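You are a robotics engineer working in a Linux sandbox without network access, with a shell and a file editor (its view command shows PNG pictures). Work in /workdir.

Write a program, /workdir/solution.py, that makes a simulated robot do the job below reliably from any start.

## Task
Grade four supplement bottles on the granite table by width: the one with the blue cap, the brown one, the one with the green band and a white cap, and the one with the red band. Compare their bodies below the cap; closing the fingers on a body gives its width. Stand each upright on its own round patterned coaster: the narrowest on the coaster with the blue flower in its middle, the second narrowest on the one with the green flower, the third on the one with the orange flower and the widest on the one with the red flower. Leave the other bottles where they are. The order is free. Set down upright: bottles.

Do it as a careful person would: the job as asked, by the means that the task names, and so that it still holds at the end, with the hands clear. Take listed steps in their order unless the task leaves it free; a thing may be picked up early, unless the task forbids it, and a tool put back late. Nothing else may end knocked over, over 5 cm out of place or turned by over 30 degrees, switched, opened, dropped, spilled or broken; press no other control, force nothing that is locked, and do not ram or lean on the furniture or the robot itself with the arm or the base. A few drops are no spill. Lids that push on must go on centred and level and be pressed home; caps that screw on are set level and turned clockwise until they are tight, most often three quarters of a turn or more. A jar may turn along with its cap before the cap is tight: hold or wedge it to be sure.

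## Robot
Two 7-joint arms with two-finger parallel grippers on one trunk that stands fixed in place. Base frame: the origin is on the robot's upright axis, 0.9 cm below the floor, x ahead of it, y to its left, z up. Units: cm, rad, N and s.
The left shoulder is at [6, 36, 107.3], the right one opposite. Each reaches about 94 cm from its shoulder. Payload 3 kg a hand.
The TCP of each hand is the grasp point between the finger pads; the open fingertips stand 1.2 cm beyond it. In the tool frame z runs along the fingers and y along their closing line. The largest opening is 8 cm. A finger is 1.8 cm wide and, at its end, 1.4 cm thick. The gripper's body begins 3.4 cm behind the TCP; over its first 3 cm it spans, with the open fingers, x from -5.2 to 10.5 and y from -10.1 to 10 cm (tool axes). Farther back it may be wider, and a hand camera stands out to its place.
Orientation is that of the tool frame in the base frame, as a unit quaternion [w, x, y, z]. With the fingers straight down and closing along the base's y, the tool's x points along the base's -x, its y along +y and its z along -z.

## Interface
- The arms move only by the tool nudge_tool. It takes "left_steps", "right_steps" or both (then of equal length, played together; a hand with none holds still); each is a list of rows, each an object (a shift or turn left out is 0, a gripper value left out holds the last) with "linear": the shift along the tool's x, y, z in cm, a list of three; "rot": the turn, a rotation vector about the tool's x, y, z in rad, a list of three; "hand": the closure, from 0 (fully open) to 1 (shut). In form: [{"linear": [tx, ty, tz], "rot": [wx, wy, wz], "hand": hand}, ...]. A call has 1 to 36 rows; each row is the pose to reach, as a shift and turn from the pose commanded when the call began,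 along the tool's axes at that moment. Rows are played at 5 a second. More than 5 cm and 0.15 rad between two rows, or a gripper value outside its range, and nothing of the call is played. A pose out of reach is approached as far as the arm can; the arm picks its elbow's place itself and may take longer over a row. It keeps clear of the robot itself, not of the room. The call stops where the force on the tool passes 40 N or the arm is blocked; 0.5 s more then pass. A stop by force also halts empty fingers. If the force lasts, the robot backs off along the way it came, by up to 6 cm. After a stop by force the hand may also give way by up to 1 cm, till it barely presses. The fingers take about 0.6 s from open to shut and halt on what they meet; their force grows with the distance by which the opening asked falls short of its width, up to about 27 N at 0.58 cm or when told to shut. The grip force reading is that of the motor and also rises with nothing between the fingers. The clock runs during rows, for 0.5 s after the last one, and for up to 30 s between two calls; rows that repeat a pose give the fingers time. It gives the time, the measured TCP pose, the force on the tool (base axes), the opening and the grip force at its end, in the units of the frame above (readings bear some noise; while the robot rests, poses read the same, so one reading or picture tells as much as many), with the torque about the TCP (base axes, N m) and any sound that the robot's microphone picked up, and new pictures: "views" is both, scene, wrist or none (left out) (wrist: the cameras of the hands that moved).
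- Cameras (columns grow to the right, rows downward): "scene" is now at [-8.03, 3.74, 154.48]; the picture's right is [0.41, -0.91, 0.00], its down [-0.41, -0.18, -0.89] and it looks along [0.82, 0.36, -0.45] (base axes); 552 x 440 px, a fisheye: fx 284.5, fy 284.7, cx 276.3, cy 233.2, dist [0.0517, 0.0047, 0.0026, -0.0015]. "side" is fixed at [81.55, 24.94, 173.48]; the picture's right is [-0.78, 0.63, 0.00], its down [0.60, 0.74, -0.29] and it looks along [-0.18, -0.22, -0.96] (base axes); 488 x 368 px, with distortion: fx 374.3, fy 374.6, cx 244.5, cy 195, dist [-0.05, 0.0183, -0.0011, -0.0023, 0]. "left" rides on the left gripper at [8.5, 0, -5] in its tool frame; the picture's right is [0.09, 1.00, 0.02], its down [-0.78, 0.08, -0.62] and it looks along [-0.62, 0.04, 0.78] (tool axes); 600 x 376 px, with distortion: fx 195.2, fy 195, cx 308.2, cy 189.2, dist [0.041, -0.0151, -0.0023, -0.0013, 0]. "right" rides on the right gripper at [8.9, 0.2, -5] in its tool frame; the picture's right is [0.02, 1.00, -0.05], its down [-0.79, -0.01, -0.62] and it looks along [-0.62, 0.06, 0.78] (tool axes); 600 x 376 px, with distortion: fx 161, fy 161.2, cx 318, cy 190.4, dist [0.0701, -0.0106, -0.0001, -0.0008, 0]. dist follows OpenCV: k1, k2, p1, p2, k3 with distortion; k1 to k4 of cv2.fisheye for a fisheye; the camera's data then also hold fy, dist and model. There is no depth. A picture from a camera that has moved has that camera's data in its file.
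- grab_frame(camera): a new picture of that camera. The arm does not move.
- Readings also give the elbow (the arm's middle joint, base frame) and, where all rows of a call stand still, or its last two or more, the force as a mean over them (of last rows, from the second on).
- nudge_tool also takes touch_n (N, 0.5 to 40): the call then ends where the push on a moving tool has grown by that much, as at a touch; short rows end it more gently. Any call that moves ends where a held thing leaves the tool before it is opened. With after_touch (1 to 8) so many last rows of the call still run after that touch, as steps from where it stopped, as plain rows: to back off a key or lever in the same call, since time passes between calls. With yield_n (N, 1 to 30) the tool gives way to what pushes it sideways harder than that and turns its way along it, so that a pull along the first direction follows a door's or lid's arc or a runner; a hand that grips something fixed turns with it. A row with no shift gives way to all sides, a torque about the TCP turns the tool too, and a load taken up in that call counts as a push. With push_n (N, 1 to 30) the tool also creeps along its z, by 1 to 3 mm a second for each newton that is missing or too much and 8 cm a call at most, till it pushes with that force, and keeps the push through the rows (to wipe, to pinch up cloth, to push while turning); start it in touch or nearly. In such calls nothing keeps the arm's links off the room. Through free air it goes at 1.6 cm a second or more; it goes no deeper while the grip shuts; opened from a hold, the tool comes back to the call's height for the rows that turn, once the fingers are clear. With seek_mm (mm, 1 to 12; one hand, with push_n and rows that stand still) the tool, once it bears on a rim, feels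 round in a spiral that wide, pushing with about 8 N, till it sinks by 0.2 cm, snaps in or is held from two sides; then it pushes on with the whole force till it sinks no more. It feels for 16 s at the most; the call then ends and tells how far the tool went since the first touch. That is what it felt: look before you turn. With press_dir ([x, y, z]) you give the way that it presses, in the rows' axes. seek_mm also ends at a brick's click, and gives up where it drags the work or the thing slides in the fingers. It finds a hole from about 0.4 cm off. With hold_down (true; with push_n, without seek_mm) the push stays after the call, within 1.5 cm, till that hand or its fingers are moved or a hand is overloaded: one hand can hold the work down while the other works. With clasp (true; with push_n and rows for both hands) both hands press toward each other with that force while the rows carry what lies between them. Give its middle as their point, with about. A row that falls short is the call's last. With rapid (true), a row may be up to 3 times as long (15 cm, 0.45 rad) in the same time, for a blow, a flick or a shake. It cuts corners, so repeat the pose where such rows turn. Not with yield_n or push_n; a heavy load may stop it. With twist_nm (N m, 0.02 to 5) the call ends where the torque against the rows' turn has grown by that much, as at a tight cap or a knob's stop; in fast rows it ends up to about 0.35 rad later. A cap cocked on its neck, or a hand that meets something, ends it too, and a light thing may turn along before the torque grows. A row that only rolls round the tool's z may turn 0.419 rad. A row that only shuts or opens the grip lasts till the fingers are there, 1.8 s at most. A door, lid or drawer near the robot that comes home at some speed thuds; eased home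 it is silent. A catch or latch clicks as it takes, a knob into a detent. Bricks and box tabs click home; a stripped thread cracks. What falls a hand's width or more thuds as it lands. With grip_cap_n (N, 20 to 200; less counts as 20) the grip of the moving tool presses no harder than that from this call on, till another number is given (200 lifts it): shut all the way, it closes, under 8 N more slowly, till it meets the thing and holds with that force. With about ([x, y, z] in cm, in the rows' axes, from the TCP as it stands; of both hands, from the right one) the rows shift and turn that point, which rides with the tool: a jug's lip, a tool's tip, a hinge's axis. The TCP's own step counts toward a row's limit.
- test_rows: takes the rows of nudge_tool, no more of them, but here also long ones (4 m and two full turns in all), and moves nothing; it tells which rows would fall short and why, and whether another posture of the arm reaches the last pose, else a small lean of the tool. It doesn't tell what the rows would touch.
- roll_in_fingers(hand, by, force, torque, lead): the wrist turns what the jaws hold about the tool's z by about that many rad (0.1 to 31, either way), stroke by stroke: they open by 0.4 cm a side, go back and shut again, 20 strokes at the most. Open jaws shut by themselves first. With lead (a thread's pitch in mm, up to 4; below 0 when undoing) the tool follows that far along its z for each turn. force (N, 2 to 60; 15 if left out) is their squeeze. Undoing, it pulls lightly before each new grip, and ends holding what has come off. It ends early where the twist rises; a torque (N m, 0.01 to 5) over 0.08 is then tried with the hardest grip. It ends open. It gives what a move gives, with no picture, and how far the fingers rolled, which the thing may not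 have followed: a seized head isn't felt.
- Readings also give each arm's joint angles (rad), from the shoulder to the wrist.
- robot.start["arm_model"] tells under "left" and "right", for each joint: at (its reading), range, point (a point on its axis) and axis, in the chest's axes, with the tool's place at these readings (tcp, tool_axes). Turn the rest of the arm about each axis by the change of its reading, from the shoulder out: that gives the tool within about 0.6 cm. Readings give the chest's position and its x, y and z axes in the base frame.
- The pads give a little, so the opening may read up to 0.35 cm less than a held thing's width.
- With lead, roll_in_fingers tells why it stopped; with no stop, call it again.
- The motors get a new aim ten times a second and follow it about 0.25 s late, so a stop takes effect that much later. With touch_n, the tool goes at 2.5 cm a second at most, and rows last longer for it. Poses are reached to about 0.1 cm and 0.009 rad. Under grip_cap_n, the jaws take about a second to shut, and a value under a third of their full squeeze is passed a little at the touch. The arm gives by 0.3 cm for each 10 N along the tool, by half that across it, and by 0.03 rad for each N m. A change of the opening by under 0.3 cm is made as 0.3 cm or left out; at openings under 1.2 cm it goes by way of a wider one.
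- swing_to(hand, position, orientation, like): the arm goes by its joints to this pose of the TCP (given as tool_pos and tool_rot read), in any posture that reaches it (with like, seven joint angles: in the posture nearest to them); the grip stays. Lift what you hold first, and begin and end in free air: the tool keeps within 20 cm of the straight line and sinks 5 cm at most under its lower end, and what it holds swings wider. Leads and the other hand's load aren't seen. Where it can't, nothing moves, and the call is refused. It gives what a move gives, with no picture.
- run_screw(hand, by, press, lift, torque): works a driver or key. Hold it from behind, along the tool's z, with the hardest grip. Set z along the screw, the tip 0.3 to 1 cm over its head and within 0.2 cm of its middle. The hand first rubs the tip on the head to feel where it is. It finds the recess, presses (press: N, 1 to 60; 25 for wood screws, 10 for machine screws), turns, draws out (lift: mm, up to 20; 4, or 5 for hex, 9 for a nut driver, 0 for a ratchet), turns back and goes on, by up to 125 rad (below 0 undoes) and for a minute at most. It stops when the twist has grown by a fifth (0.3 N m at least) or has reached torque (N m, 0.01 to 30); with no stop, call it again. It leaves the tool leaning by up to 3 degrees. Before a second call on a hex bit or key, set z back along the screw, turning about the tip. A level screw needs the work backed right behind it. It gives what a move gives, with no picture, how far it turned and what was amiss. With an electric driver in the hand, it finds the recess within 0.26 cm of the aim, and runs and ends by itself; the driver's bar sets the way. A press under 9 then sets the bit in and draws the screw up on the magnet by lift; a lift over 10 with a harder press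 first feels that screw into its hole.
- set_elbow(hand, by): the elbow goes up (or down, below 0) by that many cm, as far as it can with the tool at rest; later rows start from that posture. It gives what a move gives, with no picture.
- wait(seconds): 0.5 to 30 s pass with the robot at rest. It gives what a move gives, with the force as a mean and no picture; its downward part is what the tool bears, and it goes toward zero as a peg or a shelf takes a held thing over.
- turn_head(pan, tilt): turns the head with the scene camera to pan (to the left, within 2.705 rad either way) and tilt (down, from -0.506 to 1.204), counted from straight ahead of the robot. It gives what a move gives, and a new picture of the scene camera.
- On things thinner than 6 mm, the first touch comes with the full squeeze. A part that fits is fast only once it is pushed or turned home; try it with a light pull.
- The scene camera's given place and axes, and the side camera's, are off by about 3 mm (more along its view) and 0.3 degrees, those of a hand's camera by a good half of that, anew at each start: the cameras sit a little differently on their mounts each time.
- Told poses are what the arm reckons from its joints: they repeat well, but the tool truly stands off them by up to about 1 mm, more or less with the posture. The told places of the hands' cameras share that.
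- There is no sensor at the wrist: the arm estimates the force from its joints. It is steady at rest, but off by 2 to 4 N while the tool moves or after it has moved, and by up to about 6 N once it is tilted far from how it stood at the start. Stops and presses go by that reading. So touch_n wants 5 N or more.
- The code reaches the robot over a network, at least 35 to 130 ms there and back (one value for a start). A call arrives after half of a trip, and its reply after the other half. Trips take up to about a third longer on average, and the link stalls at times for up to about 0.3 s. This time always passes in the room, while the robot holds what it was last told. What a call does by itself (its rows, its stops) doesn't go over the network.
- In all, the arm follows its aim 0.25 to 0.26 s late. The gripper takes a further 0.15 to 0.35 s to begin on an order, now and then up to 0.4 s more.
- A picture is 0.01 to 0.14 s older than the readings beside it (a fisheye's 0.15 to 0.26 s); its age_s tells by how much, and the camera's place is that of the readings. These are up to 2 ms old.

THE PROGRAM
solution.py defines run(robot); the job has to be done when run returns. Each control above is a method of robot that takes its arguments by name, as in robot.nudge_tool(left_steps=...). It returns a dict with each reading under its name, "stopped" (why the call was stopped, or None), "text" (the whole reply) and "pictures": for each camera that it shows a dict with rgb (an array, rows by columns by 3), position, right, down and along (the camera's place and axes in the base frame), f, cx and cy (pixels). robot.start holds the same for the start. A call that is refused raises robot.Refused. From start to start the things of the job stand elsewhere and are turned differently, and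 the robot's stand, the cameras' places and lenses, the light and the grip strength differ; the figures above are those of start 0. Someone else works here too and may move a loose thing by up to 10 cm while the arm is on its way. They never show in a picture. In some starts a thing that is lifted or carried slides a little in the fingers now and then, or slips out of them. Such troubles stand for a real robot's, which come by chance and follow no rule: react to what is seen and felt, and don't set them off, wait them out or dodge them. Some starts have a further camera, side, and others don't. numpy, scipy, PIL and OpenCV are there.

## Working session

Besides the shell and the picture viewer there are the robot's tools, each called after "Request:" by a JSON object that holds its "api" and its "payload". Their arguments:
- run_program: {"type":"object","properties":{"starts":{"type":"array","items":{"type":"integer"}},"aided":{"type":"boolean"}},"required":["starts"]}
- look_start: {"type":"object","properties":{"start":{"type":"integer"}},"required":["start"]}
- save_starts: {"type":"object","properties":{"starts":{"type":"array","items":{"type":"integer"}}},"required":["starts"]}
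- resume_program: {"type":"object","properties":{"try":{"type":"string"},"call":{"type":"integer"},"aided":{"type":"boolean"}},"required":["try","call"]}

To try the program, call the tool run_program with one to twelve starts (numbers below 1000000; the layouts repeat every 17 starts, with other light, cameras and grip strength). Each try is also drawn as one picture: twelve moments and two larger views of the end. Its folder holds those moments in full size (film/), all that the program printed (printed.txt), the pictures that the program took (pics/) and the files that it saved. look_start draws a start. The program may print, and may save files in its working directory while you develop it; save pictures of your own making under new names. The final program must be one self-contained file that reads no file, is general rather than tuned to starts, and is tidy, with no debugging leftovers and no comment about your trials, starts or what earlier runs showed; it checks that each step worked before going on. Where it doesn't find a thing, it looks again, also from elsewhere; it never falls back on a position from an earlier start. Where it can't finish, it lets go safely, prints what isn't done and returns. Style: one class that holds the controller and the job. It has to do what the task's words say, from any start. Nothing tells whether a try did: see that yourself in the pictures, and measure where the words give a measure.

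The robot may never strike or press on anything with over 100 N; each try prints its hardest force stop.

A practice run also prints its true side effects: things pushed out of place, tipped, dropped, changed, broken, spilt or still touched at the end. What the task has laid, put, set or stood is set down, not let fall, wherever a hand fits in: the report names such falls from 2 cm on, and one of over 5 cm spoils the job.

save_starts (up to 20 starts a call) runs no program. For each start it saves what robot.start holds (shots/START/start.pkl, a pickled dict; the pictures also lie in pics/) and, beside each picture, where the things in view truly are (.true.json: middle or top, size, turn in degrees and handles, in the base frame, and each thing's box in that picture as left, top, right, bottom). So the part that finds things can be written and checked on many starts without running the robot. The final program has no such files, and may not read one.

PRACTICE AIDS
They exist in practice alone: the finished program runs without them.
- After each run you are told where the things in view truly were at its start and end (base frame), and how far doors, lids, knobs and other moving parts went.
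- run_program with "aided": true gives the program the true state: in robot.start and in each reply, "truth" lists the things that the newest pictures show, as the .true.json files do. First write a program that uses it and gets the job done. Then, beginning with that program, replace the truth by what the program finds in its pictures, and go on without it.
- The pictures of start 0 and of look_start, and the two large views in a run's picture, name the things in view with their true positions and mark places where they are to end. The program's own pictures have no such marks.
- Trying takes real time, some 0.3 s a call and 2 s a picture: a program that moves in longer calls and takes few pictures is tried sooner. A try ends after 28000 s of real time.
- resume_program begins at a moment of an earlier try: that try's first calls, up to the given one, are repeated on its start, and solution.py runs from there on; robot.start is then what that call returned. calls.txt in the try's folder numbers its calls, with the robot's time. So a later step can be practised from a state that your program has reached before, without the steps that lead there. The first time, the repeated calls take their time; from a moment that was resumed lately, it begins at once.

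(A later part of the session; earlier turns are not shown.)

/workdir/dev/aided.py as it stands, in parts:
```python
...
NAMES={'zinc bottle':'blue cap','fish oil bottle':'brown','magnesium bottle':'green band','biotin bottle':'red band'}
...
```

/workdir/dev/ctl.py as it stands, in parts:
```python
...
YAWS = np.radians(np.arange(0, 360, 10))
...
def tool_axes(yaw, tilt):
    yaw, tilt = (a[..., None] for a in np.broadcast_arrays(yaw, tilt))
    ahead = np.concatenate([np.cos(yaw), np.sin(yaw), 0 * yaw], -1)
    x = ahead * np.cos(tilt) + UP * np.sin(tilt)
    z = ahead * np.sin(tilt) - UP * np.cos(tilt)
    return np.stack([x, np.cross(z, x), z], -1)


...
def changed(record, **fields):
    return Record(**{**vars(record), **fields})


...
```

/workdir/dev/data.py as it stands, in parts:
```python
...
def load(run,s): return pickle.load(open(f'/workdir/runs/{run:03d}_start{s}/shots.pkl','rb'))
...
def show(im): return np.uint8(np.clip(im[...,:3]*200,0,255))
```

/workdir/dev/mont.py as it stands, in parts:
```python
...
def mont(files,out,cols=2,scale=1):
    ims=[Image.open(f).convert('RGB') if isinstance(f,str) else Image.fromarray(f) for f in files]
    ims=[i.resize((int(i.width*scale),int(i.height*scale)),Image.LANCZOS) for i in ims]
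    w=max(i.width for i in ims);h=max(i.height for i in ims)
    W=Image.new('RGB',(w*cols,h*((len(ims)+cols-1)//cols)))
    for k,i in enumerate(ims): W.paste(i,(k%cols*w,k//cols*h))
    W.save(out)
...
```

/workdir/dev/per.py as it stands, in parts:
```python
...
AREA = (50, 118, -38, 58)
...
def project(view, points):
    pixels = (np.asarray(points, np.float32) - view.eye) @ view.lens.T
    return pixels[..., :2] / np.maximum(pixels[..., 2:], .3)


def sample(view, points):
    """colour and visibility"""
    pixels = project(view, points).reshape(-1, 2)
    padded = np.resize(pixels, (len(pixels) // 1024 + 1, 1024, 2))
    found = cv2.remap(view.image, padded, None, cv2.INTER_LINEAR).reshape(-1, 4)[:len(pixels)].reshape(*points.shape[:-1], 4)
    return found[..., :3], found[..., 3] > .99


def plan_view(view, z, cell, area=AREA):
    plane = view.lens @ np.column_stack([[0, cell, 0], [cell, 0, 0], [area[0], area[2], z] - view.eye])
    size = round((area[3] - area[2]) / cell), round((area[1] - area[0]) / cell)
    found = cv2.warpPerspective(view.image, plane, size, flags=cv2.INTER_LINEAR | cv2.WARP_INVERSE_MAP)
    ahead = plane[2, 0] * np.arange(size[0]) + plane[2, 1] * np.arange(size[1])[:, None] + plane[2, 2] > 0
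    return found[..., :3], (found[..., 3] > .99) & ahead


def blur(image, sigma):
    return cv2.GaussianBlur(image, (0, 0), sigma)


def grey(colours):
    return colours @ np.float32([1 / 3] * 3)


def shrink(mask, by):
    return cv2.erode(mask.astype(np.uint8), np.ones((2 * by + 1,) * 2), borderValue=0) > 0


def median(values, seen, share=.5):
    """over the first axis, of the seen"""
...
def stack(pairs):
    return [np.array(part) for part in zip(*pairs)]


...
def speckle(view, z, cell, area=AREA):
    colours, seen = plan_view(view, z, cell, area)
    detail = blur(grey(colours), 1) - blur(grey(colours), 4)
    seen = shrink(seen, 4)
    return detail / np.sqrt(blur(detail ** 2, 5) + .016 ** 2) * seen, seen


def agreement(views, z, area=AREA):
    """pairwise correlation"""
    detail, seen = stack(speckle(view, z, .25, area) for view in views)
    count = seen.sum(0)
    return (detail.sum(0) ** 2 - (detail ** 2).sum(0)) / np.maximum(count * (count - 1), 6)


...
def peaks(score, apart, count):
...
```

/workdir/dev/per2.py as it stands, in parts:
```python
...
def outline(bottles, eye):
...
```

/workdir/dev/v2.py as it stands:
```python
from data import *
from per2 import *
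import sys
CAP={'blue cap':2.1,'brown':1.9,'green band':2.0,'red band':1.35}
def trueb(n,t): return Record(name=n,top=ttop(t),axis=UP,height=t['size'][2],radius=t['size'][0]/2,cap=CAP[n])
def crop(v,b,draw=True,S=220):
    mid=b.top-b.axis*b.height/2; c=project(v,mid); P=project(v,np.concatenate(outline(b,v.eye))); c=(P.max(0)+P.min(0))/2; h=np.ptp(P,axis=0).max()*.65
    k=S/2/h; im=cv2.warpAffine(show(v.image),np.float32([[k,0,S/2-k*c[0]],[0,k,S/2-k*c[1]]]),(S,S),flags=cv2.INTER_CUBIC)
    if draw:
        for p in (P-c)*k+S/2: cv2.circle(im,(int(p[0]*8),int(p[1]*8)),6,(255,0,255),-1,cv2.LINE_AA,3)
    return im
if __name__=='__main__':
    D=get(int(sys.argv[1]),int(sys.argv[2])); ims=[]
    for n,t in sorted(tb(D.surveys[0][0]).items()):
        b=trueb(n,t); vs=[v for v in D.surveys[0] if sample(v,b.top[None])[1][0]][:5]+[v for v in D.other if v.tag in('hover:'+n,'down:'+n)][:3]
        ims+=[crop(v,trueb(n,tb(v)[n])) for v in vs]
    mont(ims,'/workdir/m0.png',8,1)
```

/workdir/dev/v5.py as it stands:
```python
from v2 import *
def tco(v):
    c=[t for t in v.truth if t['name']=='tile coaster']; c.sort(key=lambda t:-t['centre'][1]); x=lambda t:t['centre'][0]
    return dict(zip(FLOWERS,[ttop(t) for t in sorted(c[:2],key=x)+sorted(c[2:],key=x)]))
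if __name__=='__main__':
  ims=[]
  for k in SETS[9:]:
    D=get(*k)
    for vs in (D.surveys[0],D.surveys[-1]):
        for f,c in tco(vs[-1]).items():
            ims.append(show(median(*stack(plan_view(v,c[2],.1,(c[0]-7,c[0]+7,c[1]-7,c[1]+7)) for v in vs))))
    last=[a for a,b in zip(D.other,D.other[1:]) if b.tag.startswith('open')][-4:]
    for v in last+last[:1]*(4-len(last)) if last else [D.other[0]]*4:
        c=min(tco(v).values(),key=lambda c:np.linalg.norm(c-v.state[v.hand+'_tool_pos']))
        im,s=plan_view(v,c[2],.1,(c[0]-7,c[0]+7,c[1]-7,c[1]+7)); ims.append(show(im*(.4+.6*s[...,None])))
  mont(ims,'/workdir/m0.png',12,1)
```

View /workdir/m0.png

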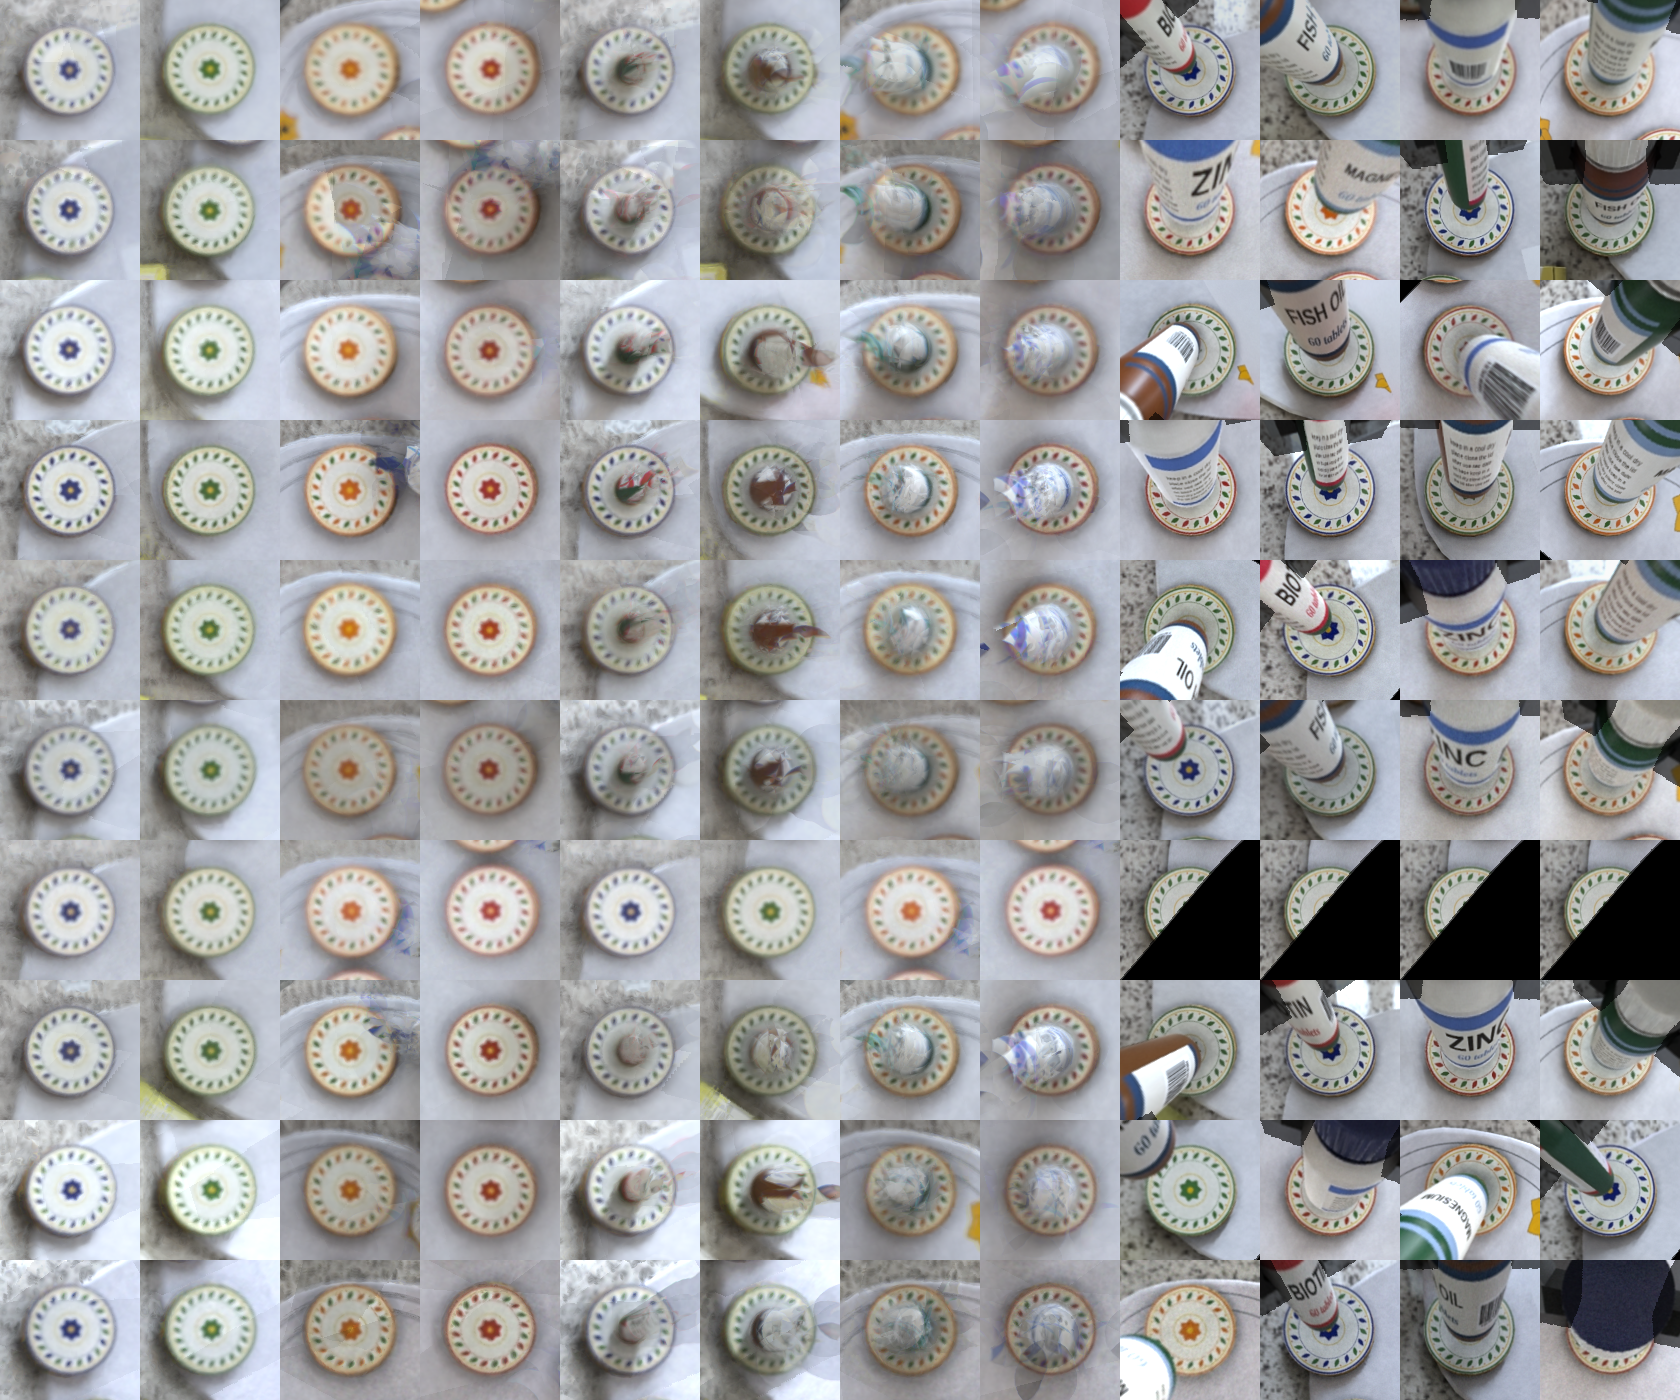

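```bash
cd /workdir/dev; cat > per3.py <<'E'
from per2 import *
LEAVES, WREATH = 20, 3.4
FLOWER_HUES = {"blue": 232, "green": 105, "orange": 27, "red": 3}

def wreaths(views, z, area, count):
    cell = .15
    detail, seen = stack(speckle(view, z, cell, area) for view in views)
    detail = detail.sum(0) / np.maximum(seen.sum(0), .3 * len(views)).astype(np.float32)
    offsets = np.arange(-32, 33) * cell
    offsets = offsets[:, None] + 1j * offsets
    leaves, face, gap, rim = (np.exp(-((abs(offsets) - at) / wide) ** 2) for at, wide in ((WREATH, .3), (2.7, .2), (3.95, .15), (4.4, .2)))
    wave = leaves * np.exp(1j * LEAVES * np.angle(offsets)) / leaves.sum()
    rings = face / face.sum() + gap / gap.sum() - leaves / leaves.sum() - rim / rim.sum()
    real, imag, round_ = (cv2.filter2D(detail, -1, kernel) for kernel in (wave.real, wave.imag, rings))
    score = np.hypot(real, imag) * round_
    return [Record(top=np.array([area[0] + i * cell, area[2] + j * cell, z]), score=score[i, j], parts=(np.hypot(real,imag)[i,j],round_[i,j])) for i, j in peaks(score, 8 / cell, count)]

def flower_hue(coaster, views):
    colours, seen = stack(sample(view, coaster.top + .6 * tool_axes(YAWS, 0.)[..., 0]) for view in views)
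    colour = median(colours.reshape(-1, 3), seen.ravel())
    return cv2.cvtColor(colour[None, None], cv2.COLOR_RGB2HSV)[0, 0]
E
cat > t4.py <<'E'
from v5 import *
from per3 import *
for k in SETS[int(sys.argv[1])::2]:
    D=get(*k)
    for q,vs in enumerate((D.surveys[0],D.surveys[-1])[:len(D.surveys)]):
        t0=time.time(); W=wreaths(vs,D.z+1.1,AREA,6); o=[]; used=[]
        for f,c in tco(vs[-1]).items():
            w=min(W,key=lambda w:np.linalg.norm(w.top-c)); used.append(id(w))
            o.append('%.2f(%.2f) e%.1f'%(w.score,w.parts[0],np.linalg.norm((w.top-c)[:2]))+(' h%.0f s%.2f'%tuple(flower_hue(w,vs)[:2]) if not q else ''))
        print(D.name,' | '.join(o),'FP %.2f'%max(w.score for w in W if id(w) not in used),round(time.time()-t0,1))
    o=[]
    for v in [a for a,b in zip(D.other,D.other[1:]) if b.tag.startswith('open')]:
        p=np.array(v.state[v.hand+'_tool_pos']); c=min(tco(v).values(),key=lambda c:np.linalg.norm(c-p))
        if np.linalg.norm((c-p)[:2])>2: continue
        w=wreaths([v],D.z+1.1,(c[0]-15,c[0]+15,c[1]-15,c[1]+15),4); a=min(w,key=lambda w:np.linalg.norm(w.top-c))
        o.append('%.2f e%.1f fp%.2f'%(a.score,np.linalg.norm((a.top-c)[:2]),max(x.score for x in w if min(np.linalg.norm(x.top-d) for d in tco(v).values())>1)))
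    if o: print('    single',o)
E
export OMP_NUM_THREADS=1; (python t4.py 0 > o0.txt 2>&1 & python t4.py 1 > o1.txt 2>&1; wait); cat o0.txt o1.txt
```

```text
3_0 1.46(0.62) e0.1 h239 s0.38 | 1.28(0.59) e0.2 h94 s0.36 | 1.19(0.55) e0.1 h28 s0.67 | 1.19(0.53) e0.2 h12 s0.59 FP 0.02 0.1
3_2 1.40(0.61) e0.0 h242 s0.34 | 1.36(0.57) e0.1 h100 s0.38 | 1.30(0.61) e0.0 h25 s0.71 | 1.29(0.57) e0.1 h9 s0.64 FP 0.02 0.1
3_4 1.49(0.62) e0.0 h237 s0.35 | 1.46(0.60) e0.0 h96 s0.31 | 1.23(0.54) e0.1 h27 s0.61 | 1.41(0.56) e0.0 h14 s0.55 FP 0.02 0.1
3_6 1.56(0.62) e0.3 h238 s0.41 | 1.42(0.61) e0.1 h94 s0.46 | 1.55(0.65) e0.1 h27 s0.76 | 1.47(0.59) e0.2 h12 s0.69 FP 0.02 0.1
3_8 1.74(0.67) e0.2 h233 s0.42 | 1.74(0.69) e0.1 h91 s0.45 | 1.50(0.66) e0.1 h24 s0.75 | 1.30(0.60) e0.1 h5 s0.66 FP 0.02 0.1
6_10 1.68(0.67) e0.1 h235 s0.45 | 1.48(0.65) e0.0 h92 s0.45 | 0.95(0.51) e0.1 h14 s0.65 | 1.11(0.53) e0.1 h8 s0.57 FP 0.02 0.1
6_10 0.99(0.51) e0.1 | 0.46(0.39) e0.1 | 0.42(0.35) e0.1 | 0.45(0.33) e0.1 FP 0.02 0.1
    single ['0.64 e0.2 fp0.05', '0.67 e0.2 fp0.13', '1.08 e0.2 fp0.10', '0.71 e0.1 fp0.09']
6_12 1.80(0.70) e0.1 h234 s0.45 | 2.05(0.78) e0.1 h99 s0.42 | 1.20(0.63) e0.1 h23 s0.79 | 1.96(0.75) e0.1 h3 s0.66 FP 0.03 0.1
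6_12 1.28(0.58) e0.1 | 0.78(0.48) e0.1 | 0.61(0.46) e0.1 | 0.72(0.45) e0.1 FP 0.03 0.1
    single ['0.66 e0.2 fp0.02', '1.16 e0.2 fp0.08', '0.96 e0.2 fp0.13', '0.65 e0.2 fp0.05']
6_14 1.42(0.58) e0.1 h237 s0.32 | 1.60(0.66) e0.0 h95 s0.39 | 1.00(0.52) e0.1 h24 s0.66 | 1.42(0.59) e0.2 h11 s0.59 FP 0.02 0.1
6_14 0.91(0.45) e0.1 | 0.51(0.39) e0.0 | 0.36(0.32) e0.0 | 0.37(0.32) e0.2 FP 0.02 0.1
    single ['1.06 e0.1 fp0.09', '0.79 e0.0 fp0.08', '0.70 e0.2 fp0.04', '0.59 e0.2 fp0.07']
6_16 1.68(0.67) e0.1 h236 s0.32 | 1.76(0.70) e0.1 h96 s0.36 | 1.01(0.56) e0.0 h25 s0.74 | 1.77(0.69) e0.1 h11 s0.70 FP 0.03 0.1
6_16 1.19(0.55) e0.1 | 0.58(0.43) e0.1 | 0.47(0.40) e0.0 | 0.60(0.41) e0.1 FP 0.03 0.1
    single ['0.88 e0.2 fp0.08', '0.98 e0.2 fp0.09', '0.85 e0.0 fp0.02', '0.55 e0.2 fp0.06']
6_21 1.73(0.69) e0.0 h234 s0.51 | 1.61(0.67) e0.2 h102 s0.39 | 1.58(0.71) e0.1 h30 s0.75 | 1.60(0.66) e0.2 h9 s0.69 FP 0.03 0.1
6_21 1.16(0.54) e0.0 | 0.59(0.39) e0.2 | 0.46(0.39) e0.1 | 0.52(0.36) e0.2 FP 0.03 0.1
    single ['1.39 e0.0 fp0.11', '1.00 e0.1 fp0.07', '0.64 e0.2 fp0.09', '0.13 e0.1 fp0.03']
3_1 1.73(0.70) e0.0 h233 s0.47 | 1.60(0.65) e0.2 h91 s0.46 | 1.35(0.63) e0.0 h23 s0.76 | 1.81(0.70) e0.1 h7 s0.68 FP 0.02 0.1
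3_3 0.93(0.45) e0.1 h228 s0.25 | 0.80(0.45) e0.1 h87 s0.35 | 0.93(0.45) e0.0 h26 s0.59 | 1.02(0.46) e0.2 h15 s0.55 FP 0.01 0.1
3_5 1.79(0.70) e0.1 h241 s0.37 | 1.46(0.63) e0.2 h96 s0.38 | 1.44(0.63) e0.1 h27 s0.71 | 1.55(0.64) e0.1 h12 s0.67 FP 0.03 0.1
3_7 1.54(0.61) e0.2 h240 s0.29 | 1.47(0.60) e0.2 h84 s0.41 | 1.23(0.57) e0.0 h24 s0.65 | 1.31(0.58) e0.0 h8 s0.60 FP 0.02 0.1
6_9 1.56(0.64) e0.1 h237 s0.37 | 1.58(0.63) e0.2 h93 s0.46 | 1.35(0.59) e0.2 h28 s0.74 | 1.47(0.59) e0.1 h12 s0.66 FP 0.02 0.1
6_9 1.09(0.52) e0.1 | 0.58(0.38) e0.2 | 0.39(0.33) e0.2 | 0.48(0.36) e0.2 FP 0.02 0.1
    single ['1.06 e0.1 fp0.15', '0.99 e0.1 fp0.09', '0.65 e0.2 fp0.04', '0.71 e0.2 fp0.07']
6_11 1.56(0.63) e0.2 h238 s0.36 | 1.62(0.65) e0.2 h92 s0.41 | 1.22(0.57) e0.1 h27 s0.70 | 1.13(0.52) e0.2 h10 s0.62 FP 0.03 0.1
6_11 0.89(0.46) e0.2 | 0.63(0.41) e0.2 | 0.39(0.33) e0.1 | 0.47(0.34) e0.2 FP 0.03 0.1
    single ['1.08 e0.1 fp0.08', '0.82 e0.0 fp0.08', '1.06 e0.1 fp0.06', '0.69 e0.2 fp0.06', '0.63 e0.2 fp0.07']
6_13 1.41(0.59) e0.1 h244 s0.32 | 1.26(0.56) e0.2 h95 s0.42 | 1.52(0.65) e0.2 h29 s0.81 | 1.78(0.68) e0.1 h14 s0.75 FP 0.03 0.1
6_13 0.91(0.47) e0.1 | 0.48(0.38) e0.2 | 0.43(0.37) e0.2 | 0.46(0.35) e0.2 FP 0.03 0.1
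    single ['0.90 e0.2 fp0.08', '1.10 e0.2 fp0.10', '0.72 e0.1 fp0.04', '0.69 e0.2 fp0.08']
6_15 1.53(0.63) e0.1 h238 s0.33 | 1.62(0.67) e0.2 h91 s0.39 | 0.92(0.49) e0.1 h19 s0.61 | 1.41(0.59) e0.0 h2 s0.54 FP 0.03 0.1
6_15 1.59(0.64) e0.1 | 1.63(0.67) e0.2 | 0.91(0.49) e0.1 | 1.43(0.59) e0.0 FP 0.02 0.1
6_19 1.59(0.63) e0.0 h235 s0.45 | 1.48(0.62) e0.1 h100 s0.41 | 1.11(0.57) e0.0 h27 s0.75 | 1.76(0.69) e0.0 h13 s0.70 FP 0.02 0.1
6_19 1.04(0.50) e0.1 | 0.59(0.40) e0.1 | 0.46(0.37) e0.0 | 0.48(0.36) e0.0 FP 0.02 0.1
    single ['1.51 e0.0 fp0.08', '0.68 e0.0 fp0.12', '0.52 e0.0 fp0.07', '1.11 e0.1 fp0.08']
```

```bash
cd /workdir/dev; cat > per4.py <<'E'
from per3 import *
CELL=.25
def table_top(views, table):
    granite = blur(agreement(views, table).astype(np.float32), 3) > .25
    top = np.zeros(granite.shape, np.uint8)
    cv2.fillConvexPoly(top, cv2.convexHull(cv2.findNonZero(np.uint8(shrink(granite, 5)))), 1)
    return granite, ~shrink(1-top, 5) | (top>0)

def strangeness(views, table, top, bottles):
    plans = []
    for view in views:
        clear = view.image.copy()
        for bottle in bottles:
            fat = changed(bottle, top=bottle.top + .5 * bottle.axis, height=bottle.height + 1, cap=bottle.radius + .3, radius=bottle.radius + .5)
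            cv2.fillConvexPoly(clear, cv2.convexHull(project(view, np.concatenate(outline(fat, view.eye))).astype(np.int32)), 0)
        plans.append(plan_view(changed(view, image=clear), table, CELL))
    colours, seen = stack(plans)
    seen &= top
    tones = np.log(colours + .1)
    for _ in range(2):
        usual = median(tones, seen)
        for tone, valid in zip(tones, seen):
            weight = (valid * np.exp(-grey((tone - usual) ** 2) / .2 ** 2))[..., None]
            tone -= blur((tone - usual) * weight, 25) / (blur(weight, 25)[..., None] + .01)
    usual = median(tones, seen)
    grain = grey(usual) - blur(grey(usual), 3)
    out = []
    for tone, valid in zip(tones, seen):
        own = (grey(tone) - blur(np.where(valid, grey(tone), grey(usual)), 3)) * valid
        missing = 1 - 2 * (blur(own * grain, 2.5) + .0003) / (blur(grain ** 2 * valid, 2.5) + .0003)
        change = np.sqrt(grey(blur((tone - usual) * valid[..., None], 1.2) ** 2))
        out.append(np.dstack([change / .2, np.ptp(tone, axis=-1) / .4, .5 + missing]).clip(0, 1))
    return np.array(out), seen, usual

def clutter_heights(views, table, strange, seen):
    strange = np.clip(strange.max(-1) * 2.5 - .75, 0, 1) * seen
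    heights = np.zeros(seen.shape[1:]); S=[]
    for height in np.arange(2.5, 23, .5):
        total = 0
        for view, layers in zip(views, np.stack([strange, seen], -1)):
            grow = height / (view.eye[2] - table - height)
            i, j = (view.eye[:2] - AREA[::2]) / CELL
            total = total + cv2.warpAffine(layers, np.array([[1 + grow, 0, -grow * j], [0, 1 + grow, -grow * i]]), heights.shape[::-1], flags=cv2.WARP_INVERSE_MAP | cv2.INTER_LINEAR)
        share = total[..., 0] / (total[..., 1] + .7); S.append(share)
        heights[shrink(blur(share, 1) > .68, 1)] = height
    return heights, np.array(S)
E
cat > t5.py <<'E'
from v5 import *
from per4 import *
ims=[]
def ov(im,v):
    im=cv2.resize(im,None,fx=1.5,fy=1.5)
    for t in v.truth:
        if t['name'] in NAMES or any(w in t['name'] for w in('coaster','mat','napkin')): continue
        c=((t['centre'][1]-AREA[2])*6,(t['centre'][0]-AREA[0])*6)
        if 'box' in t['name']: cv2.polylines(im,[np.int32(cv2.boxPoints((c,(t['size'][1]*6,t['size'][0]*6),-t['turn'])))],True,(255,255,255))
        else: cv2.circle(im,(int(c[0]),int(c[1])),int(max(t['size'][:2])*3),(255,255,255))
        cv2.putText(im,'%.0f'%t['size'][2],(int(c[0])-8,int(c[1])+4),0,.4,(255,255,255))
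    return im
for k in [tuple(map(int,a.split('_'))) for a in sys.argv[2:]]:
    D=get(*k); vs=D.surveys[0]; t0=time.time()
    B=[trueb(n,t) for n,t in tb(vs[-1]).items()]
    g,top=table_top(vs,D.z); st,seen,us=strangeness(vs,D.z,top,B); H,S=clutter_heights(vs,D.z,st,seen); print(time.time()-t0)
    a=show((np.exp(us)-.1)*(.7+.3*g[...,None])*.7); c=cv2.applyColorMap(np.uint8(H*11),cv2.COLORMAP_JET)[...,::-1]; a[H>0]=c[H>0]
    ims.append(ov(a,vs[-1]))
    if sys.argv[1]=='1':
        ims+=[ov(np.uint8(np.dstack([S[i]]*3)*255),vs[-1]) for i in(2,12)]+[cv2.resize(np.uint8(np.where(m[...,None],s*255,60)),None,fx=1.5,fy=1.5) for s,m in zip(st[:9],seen)]
mont(ims,'/workdir/m0.png',3)
E
python - <<'E'
import sys; sys.path.insert(0,'/workdir/dev')
import pickle
print([t for t in pickle.load(open('/workdir/runs/006_start10/shots.pkl','rb'))[10]['truth'] if 'box' in t['name']])
E
python t5.py 1 6_10
```

```text
[{'name': 'lozenge box', 'centre': [87.1, 9.7, 78.2], 'size': [5.8, 9.5, 4.6], 'yaw': -178.0, 'tilt': 0, 'foot_top_z': [75.9, 80.5]}]
0.9644267559051514Traceback (most recent call last):
  File "/workdir/dev/t5.py", line 18, in <module>
    ims.append(ov(a,vs[-1]))
               ~~^^^^^^^^^^
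  File "/workdir/dev/t5.py", line 9, in ov
    if 'box' in t['name']: cv2.polylines(im,[np.int32(cv2.boxPoints((c,(t['size'][1]*6,t['size'][0]*6),-t['turn'])))],True,(255,255,255))
                                                                                                        ~^^^^^^^^
KeyError: 'turn'
```

View /workdir/m0.png

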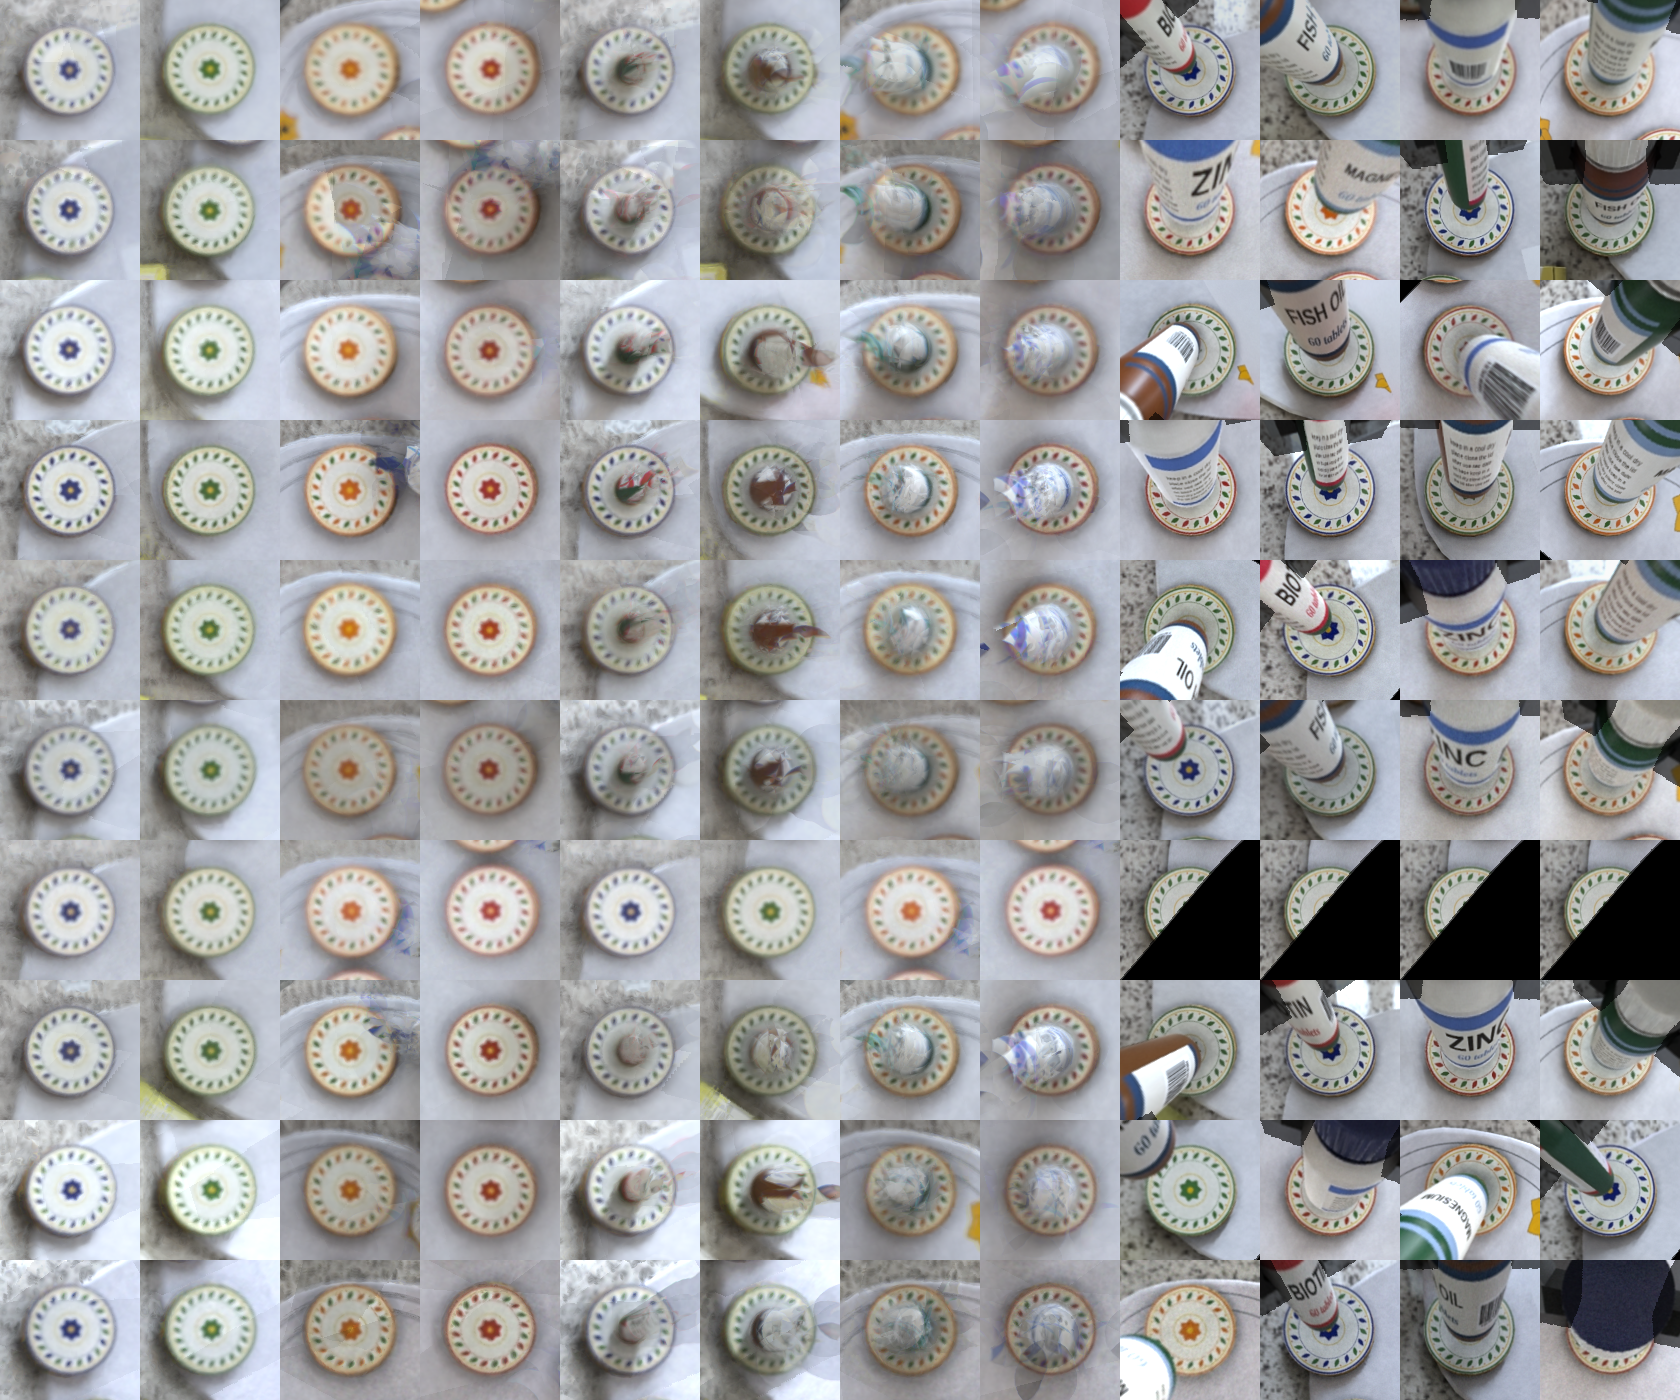

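```bash
cd /workdir/dev; sed -i "s/t\['turn'\]/t['yaw']/" t5.py; python t5.py 1 6_10
```

```text
1.0849263668060303
```

View /workdir/m0.png

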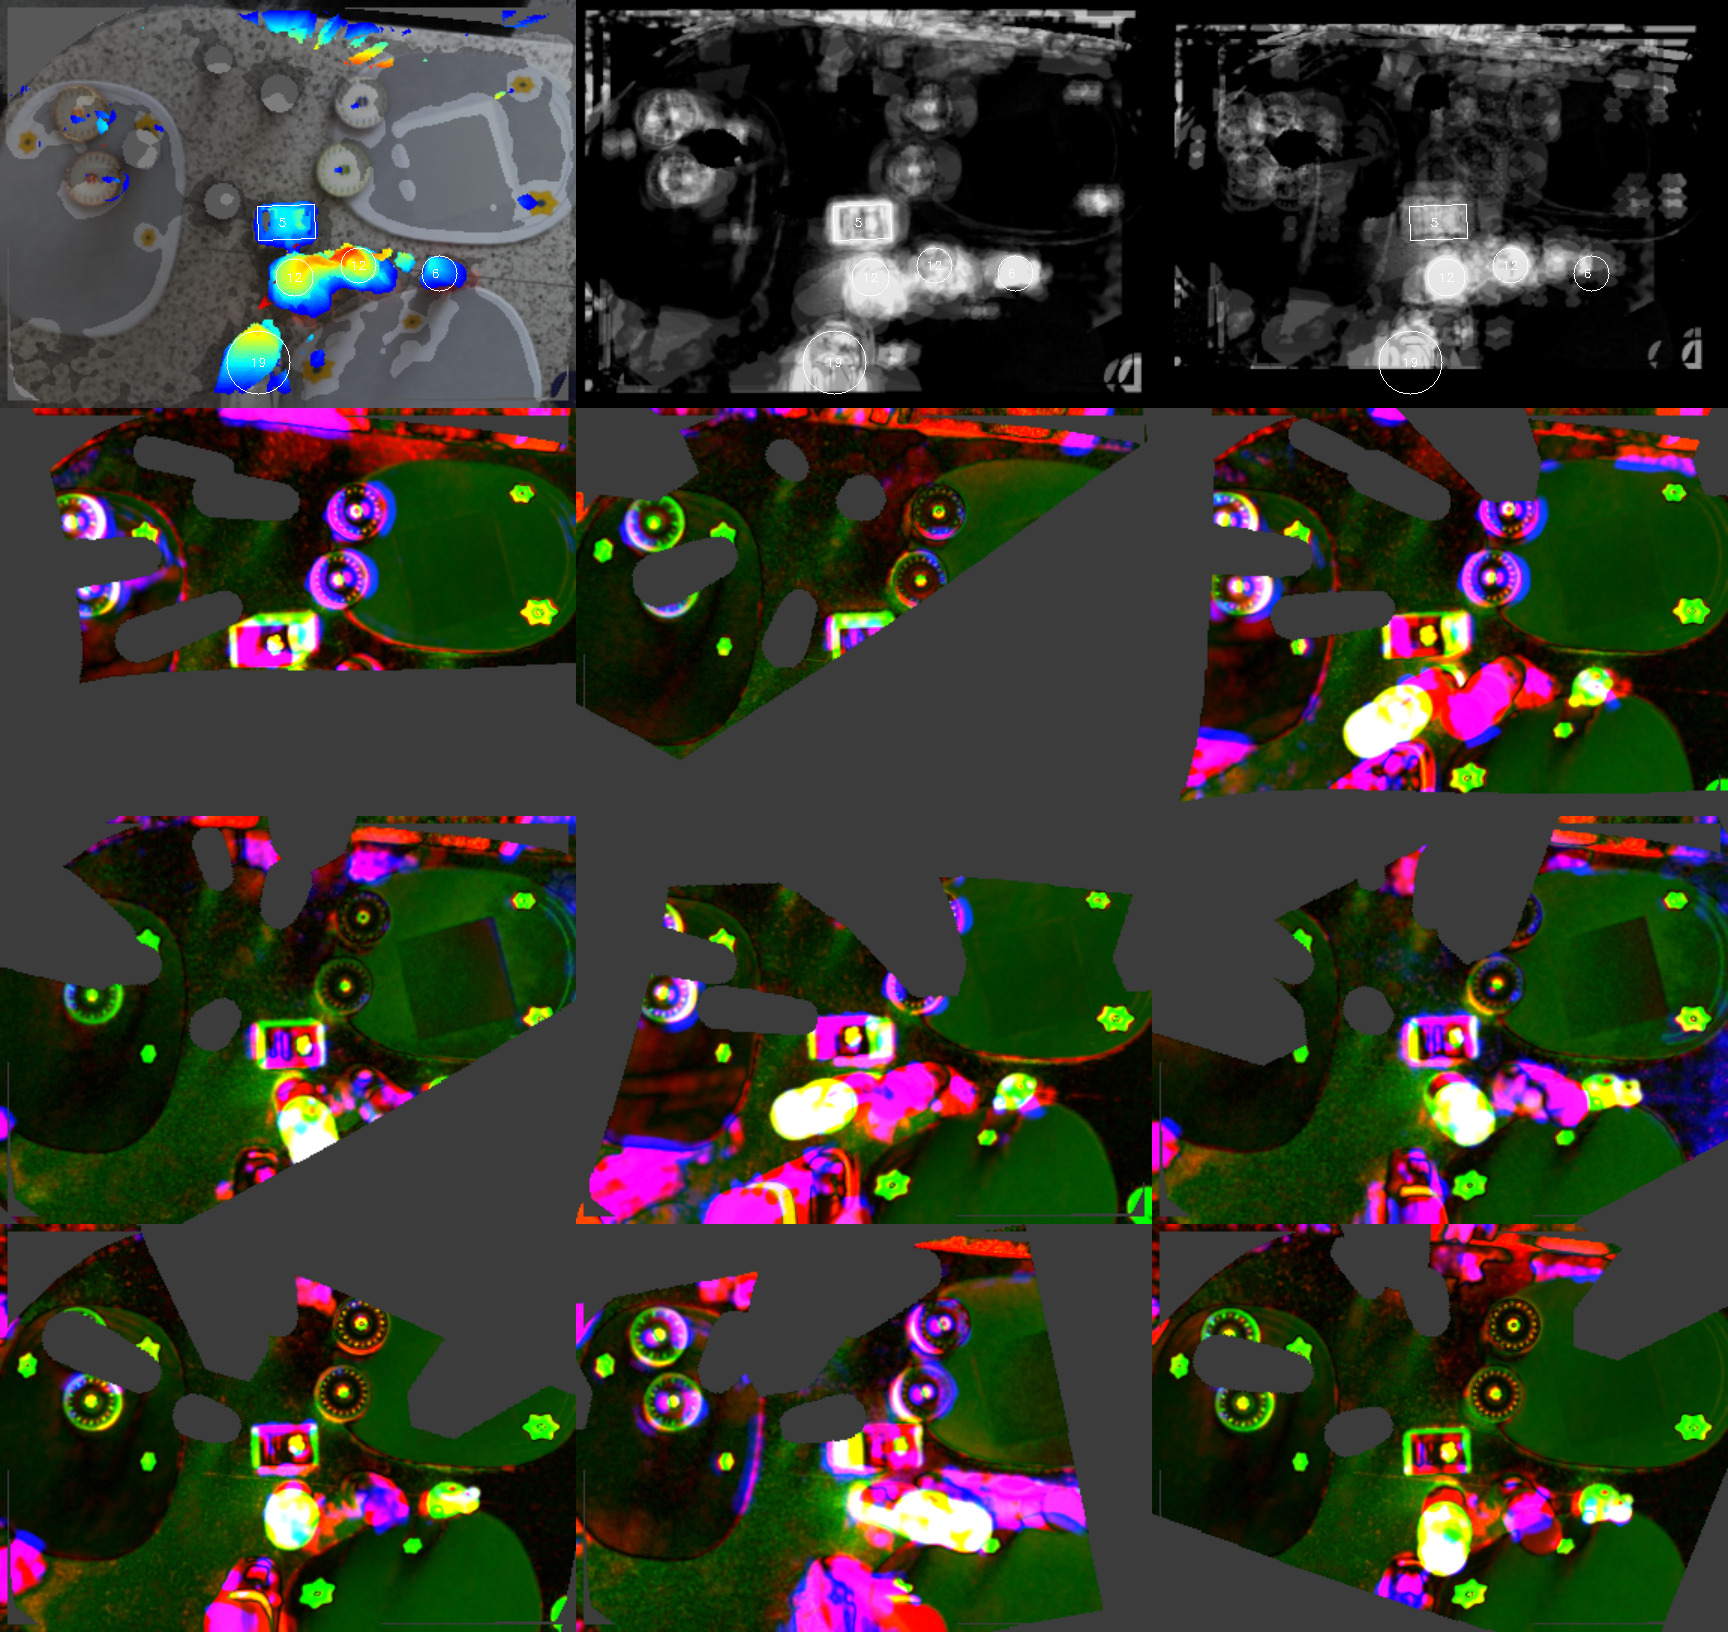

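```bash
cd /workdir/dev; cat > per4.py <<'E'
from per3 import *
CELL=.25
GRID = np.stack(np.meshgrid(np.arange(*AREA[:2], CELL), np.arange(*AREA[2:], CELL), indexing="ij"), -1)

def depth_inside(mask):
    return ndimage.distance_transform_edt(mask) * CELL

def bare_granite(views, table):
    detail, seen = stack(speckle(view, table, CELL) for view in views)
    slopes = np.gradient(detail, axis=1) + 1j * np.gradient(detail, axis=2)
    pairs = np.maximum(seen.sum(0) * (seen.sum(0) - 1), 6)
    shared = (abs(slopes.sum(0)) ** 2 - (abs(slopes) ** 2).sum(0)) / pairs
    straight = (slopes.sum(0) ** 2 - (slopes ** 2).sum(0)) / pairs
    return blur(shared, 3) - abs(ndimage.gaussian_filter(straight, 3))

def table_top(granite):
    top = np.zeros(granite.shape, np.uint8)
    cv2.fillConvexPoly(top, cv2.convexHull(cv2.findNonZero(np.uint8(depth_inside(granite) > 1.2))), 1)
    return depth_inside(top == 0) < 1.2

def strangeness(views, table, top, bottles):
    plans = []
    for view in views:
        clear = view.image.copy()
        for bottle in bottles:
            fat = changed(bottle, top=bottle.top + .5 * bottle.axis, height=bottle.height + 1, cap=bottle.radius + .3, radius=bottle.radius + .5)
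            cv2.fillConvexPoly(clear, cv2.convexHull(project(view, np.concatenate(outline(fat, view.eye))).astype(np.int32)), 0)
        plans.append(plan_view(changed(view, image=clear), table, CELL))
    colours, seen = stack(plans)
    seen &= top
    tones = np.log(colours + .1)
    for _ in range(2):
        usual = median(tones, seen)
        for tone, valid in zip(tones, seen):
            weight = (valid * np.exp(-grey((tone - usual) ** 2) / .2 ** 2))[..., None]
            tone -= blur((tone - usual) * weight, 25) / (blur(weight, 25)[..., None] + .01)
    usual = median(tones, seen)
    grain = grey(usual) - blur(grey(usual), 3)
    out = []
    for tone, valid in zip(tones, seen):
        own = (grey(tone) - blur(np.where(valid, grey(tone), grey(usual)), 3)) * valid
        missing = 1 - 2 * (blur(own * grain, 2.5) + .0003) / (blur(grain ** 2 * valid, 2.5) + .0003)
        change = np.sqrt(grey(blur((tone - usual) * valid[..., None], 1.2) ** 2))
        out.append(np.dstack([change / .16, np.ptp(tone, axis=-1) / .4, .5 + missing]).clip(0, 1))
    return np.array(out), seen, usual

def clutter_heights(views, table, strange, seen):
    strange = np.clip(strange.max(-1) * 2.5 - .75, 0, 1) * seen
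    evidence, heights = [], np.arange(1, 22, .5)
    for height in heights:
        total = 0
        for view, layers in zip(views, np.stack([strange, seen], -1)):
            grow = height / (view.eye[2] - table - height)
            i, j = (view.eye[:2] - AREA[::2]) / CELL
            total = total + cv2.warpAffine(layers, np.array([[1 + grow, 0, -grow * j], [0, 1 + grow, -grow * i]]), GRID.shape[1::-1], flags=cv2.WARP_INVERSE_MAP | cv2.INTER_LINEAR)
        evidence.append(blur((total[..., 0] - .68 * total[..., 1]) / (total[..., 1] + 1), 1.5) + .01)
    evidence = np.cumsum(evidence, 0)
    return heights[evidence.argmax(0)], evidence.max(0)
E
cat > t5.py <<'E'
from v5 import *
from per4 import *
ims=[]
def ov(im,v):
    im=cv2.resize(im,None,fx=1.5,fy=1.5)
    for t in v.truth:
        if t['name'] in NAMES or any(w in t['name'] for w in('coaster','mat','napkin')): continue
        c=((t['centre'][1]-AREA[2])*6,(t['centre'][0]-AREA[0])*6)
        if 'box' in t['name']: cv2.polylines(im,[np.int32(cv2.boxPoints((c,(t['size'][1]*6,t['size'][0]*6),-t['yaw'])))],True,(255,255,255))
        else: cv2.circle(im,(int(c[0]),int(c[1])),int(max(t['size'][:2])*3),(255,255,255))
        cv2.putText(im,'%.0f'%t['size'][2],(int(c[0])-8,int(c[1])+4),0,.4,(255,255,255))
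    return im
for k in SETS[int(sys.argv[1]):int(sys.argv[2])]:
    D=get(*k); vs=D.surveys[0]; t0=time.time()
    B=[trueb(n,t) for n,t in tb(vs[-1]).items()]
    co=np.min([np.linalg.norm(GRID-c[:2],axis=-1) for c in tco(vs[-1]).values()],0)
    G=bare_granite(vs,D.z); g=G>.03; top=table_top(g); st,seen,us=strangeness(vs,D.z,top&(co>5.5),B); H,S=clutter_heights(vs,D.z,st,seen)
    m=(S>.6)&top&(co>4.8)&~(G>.06); m=depth_inside(~(depth_inside(depth_inside(~m)<.8)>1.6))<1
    H=H*m
    a=show((np.exp(us)-.1)*np.where(g[...,None],[.7,1,.7],1)*.7); c=cv2.applyColorMap(np.uint8(H*11),cv2.COLORMAP_JET)[...,::-1]; a[H>0]=c[H>0]
    ims.append(ov(a,vs[-1])); print(k,np.percentile(G[g],[10,50,90]),time.time()-t0)
mont(ims,'/workdir/m0.png',3)
E
python t5.py 7 19
```

```text
(3, 7) [0.04 0.13 0.26] 1.2822630405426025
(3, 8) [0.04 0.13 0.27] 1.1472477912902832
(6, 9) [0.04 0.11 0.26] 1.133599042892456
(6, 10) [0.04 0.12 0.26] 1.1052579879760742
(6, 11) [0.04 0.11 0.27] 1.434403896331787
(6, 12) [0.04 0.12 0.3 ] 1.1367220878601074
(6, 13) [0.04 0.11 0.27] 1.1154088973999023
(6, 14) [0.04 0.1  0.24] 1.1399383544921875
(6, 15) [0.04 0.12 0.28] 1.1451144218444824
(6, 16) [0.04 0.13 0.32] 1.1759147644042969
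(6, 19) [0.04 0.12 0.29] 1.1514568328857422
(6, 21) [0.04 0.11 0.28] 1.1986494064331055
```

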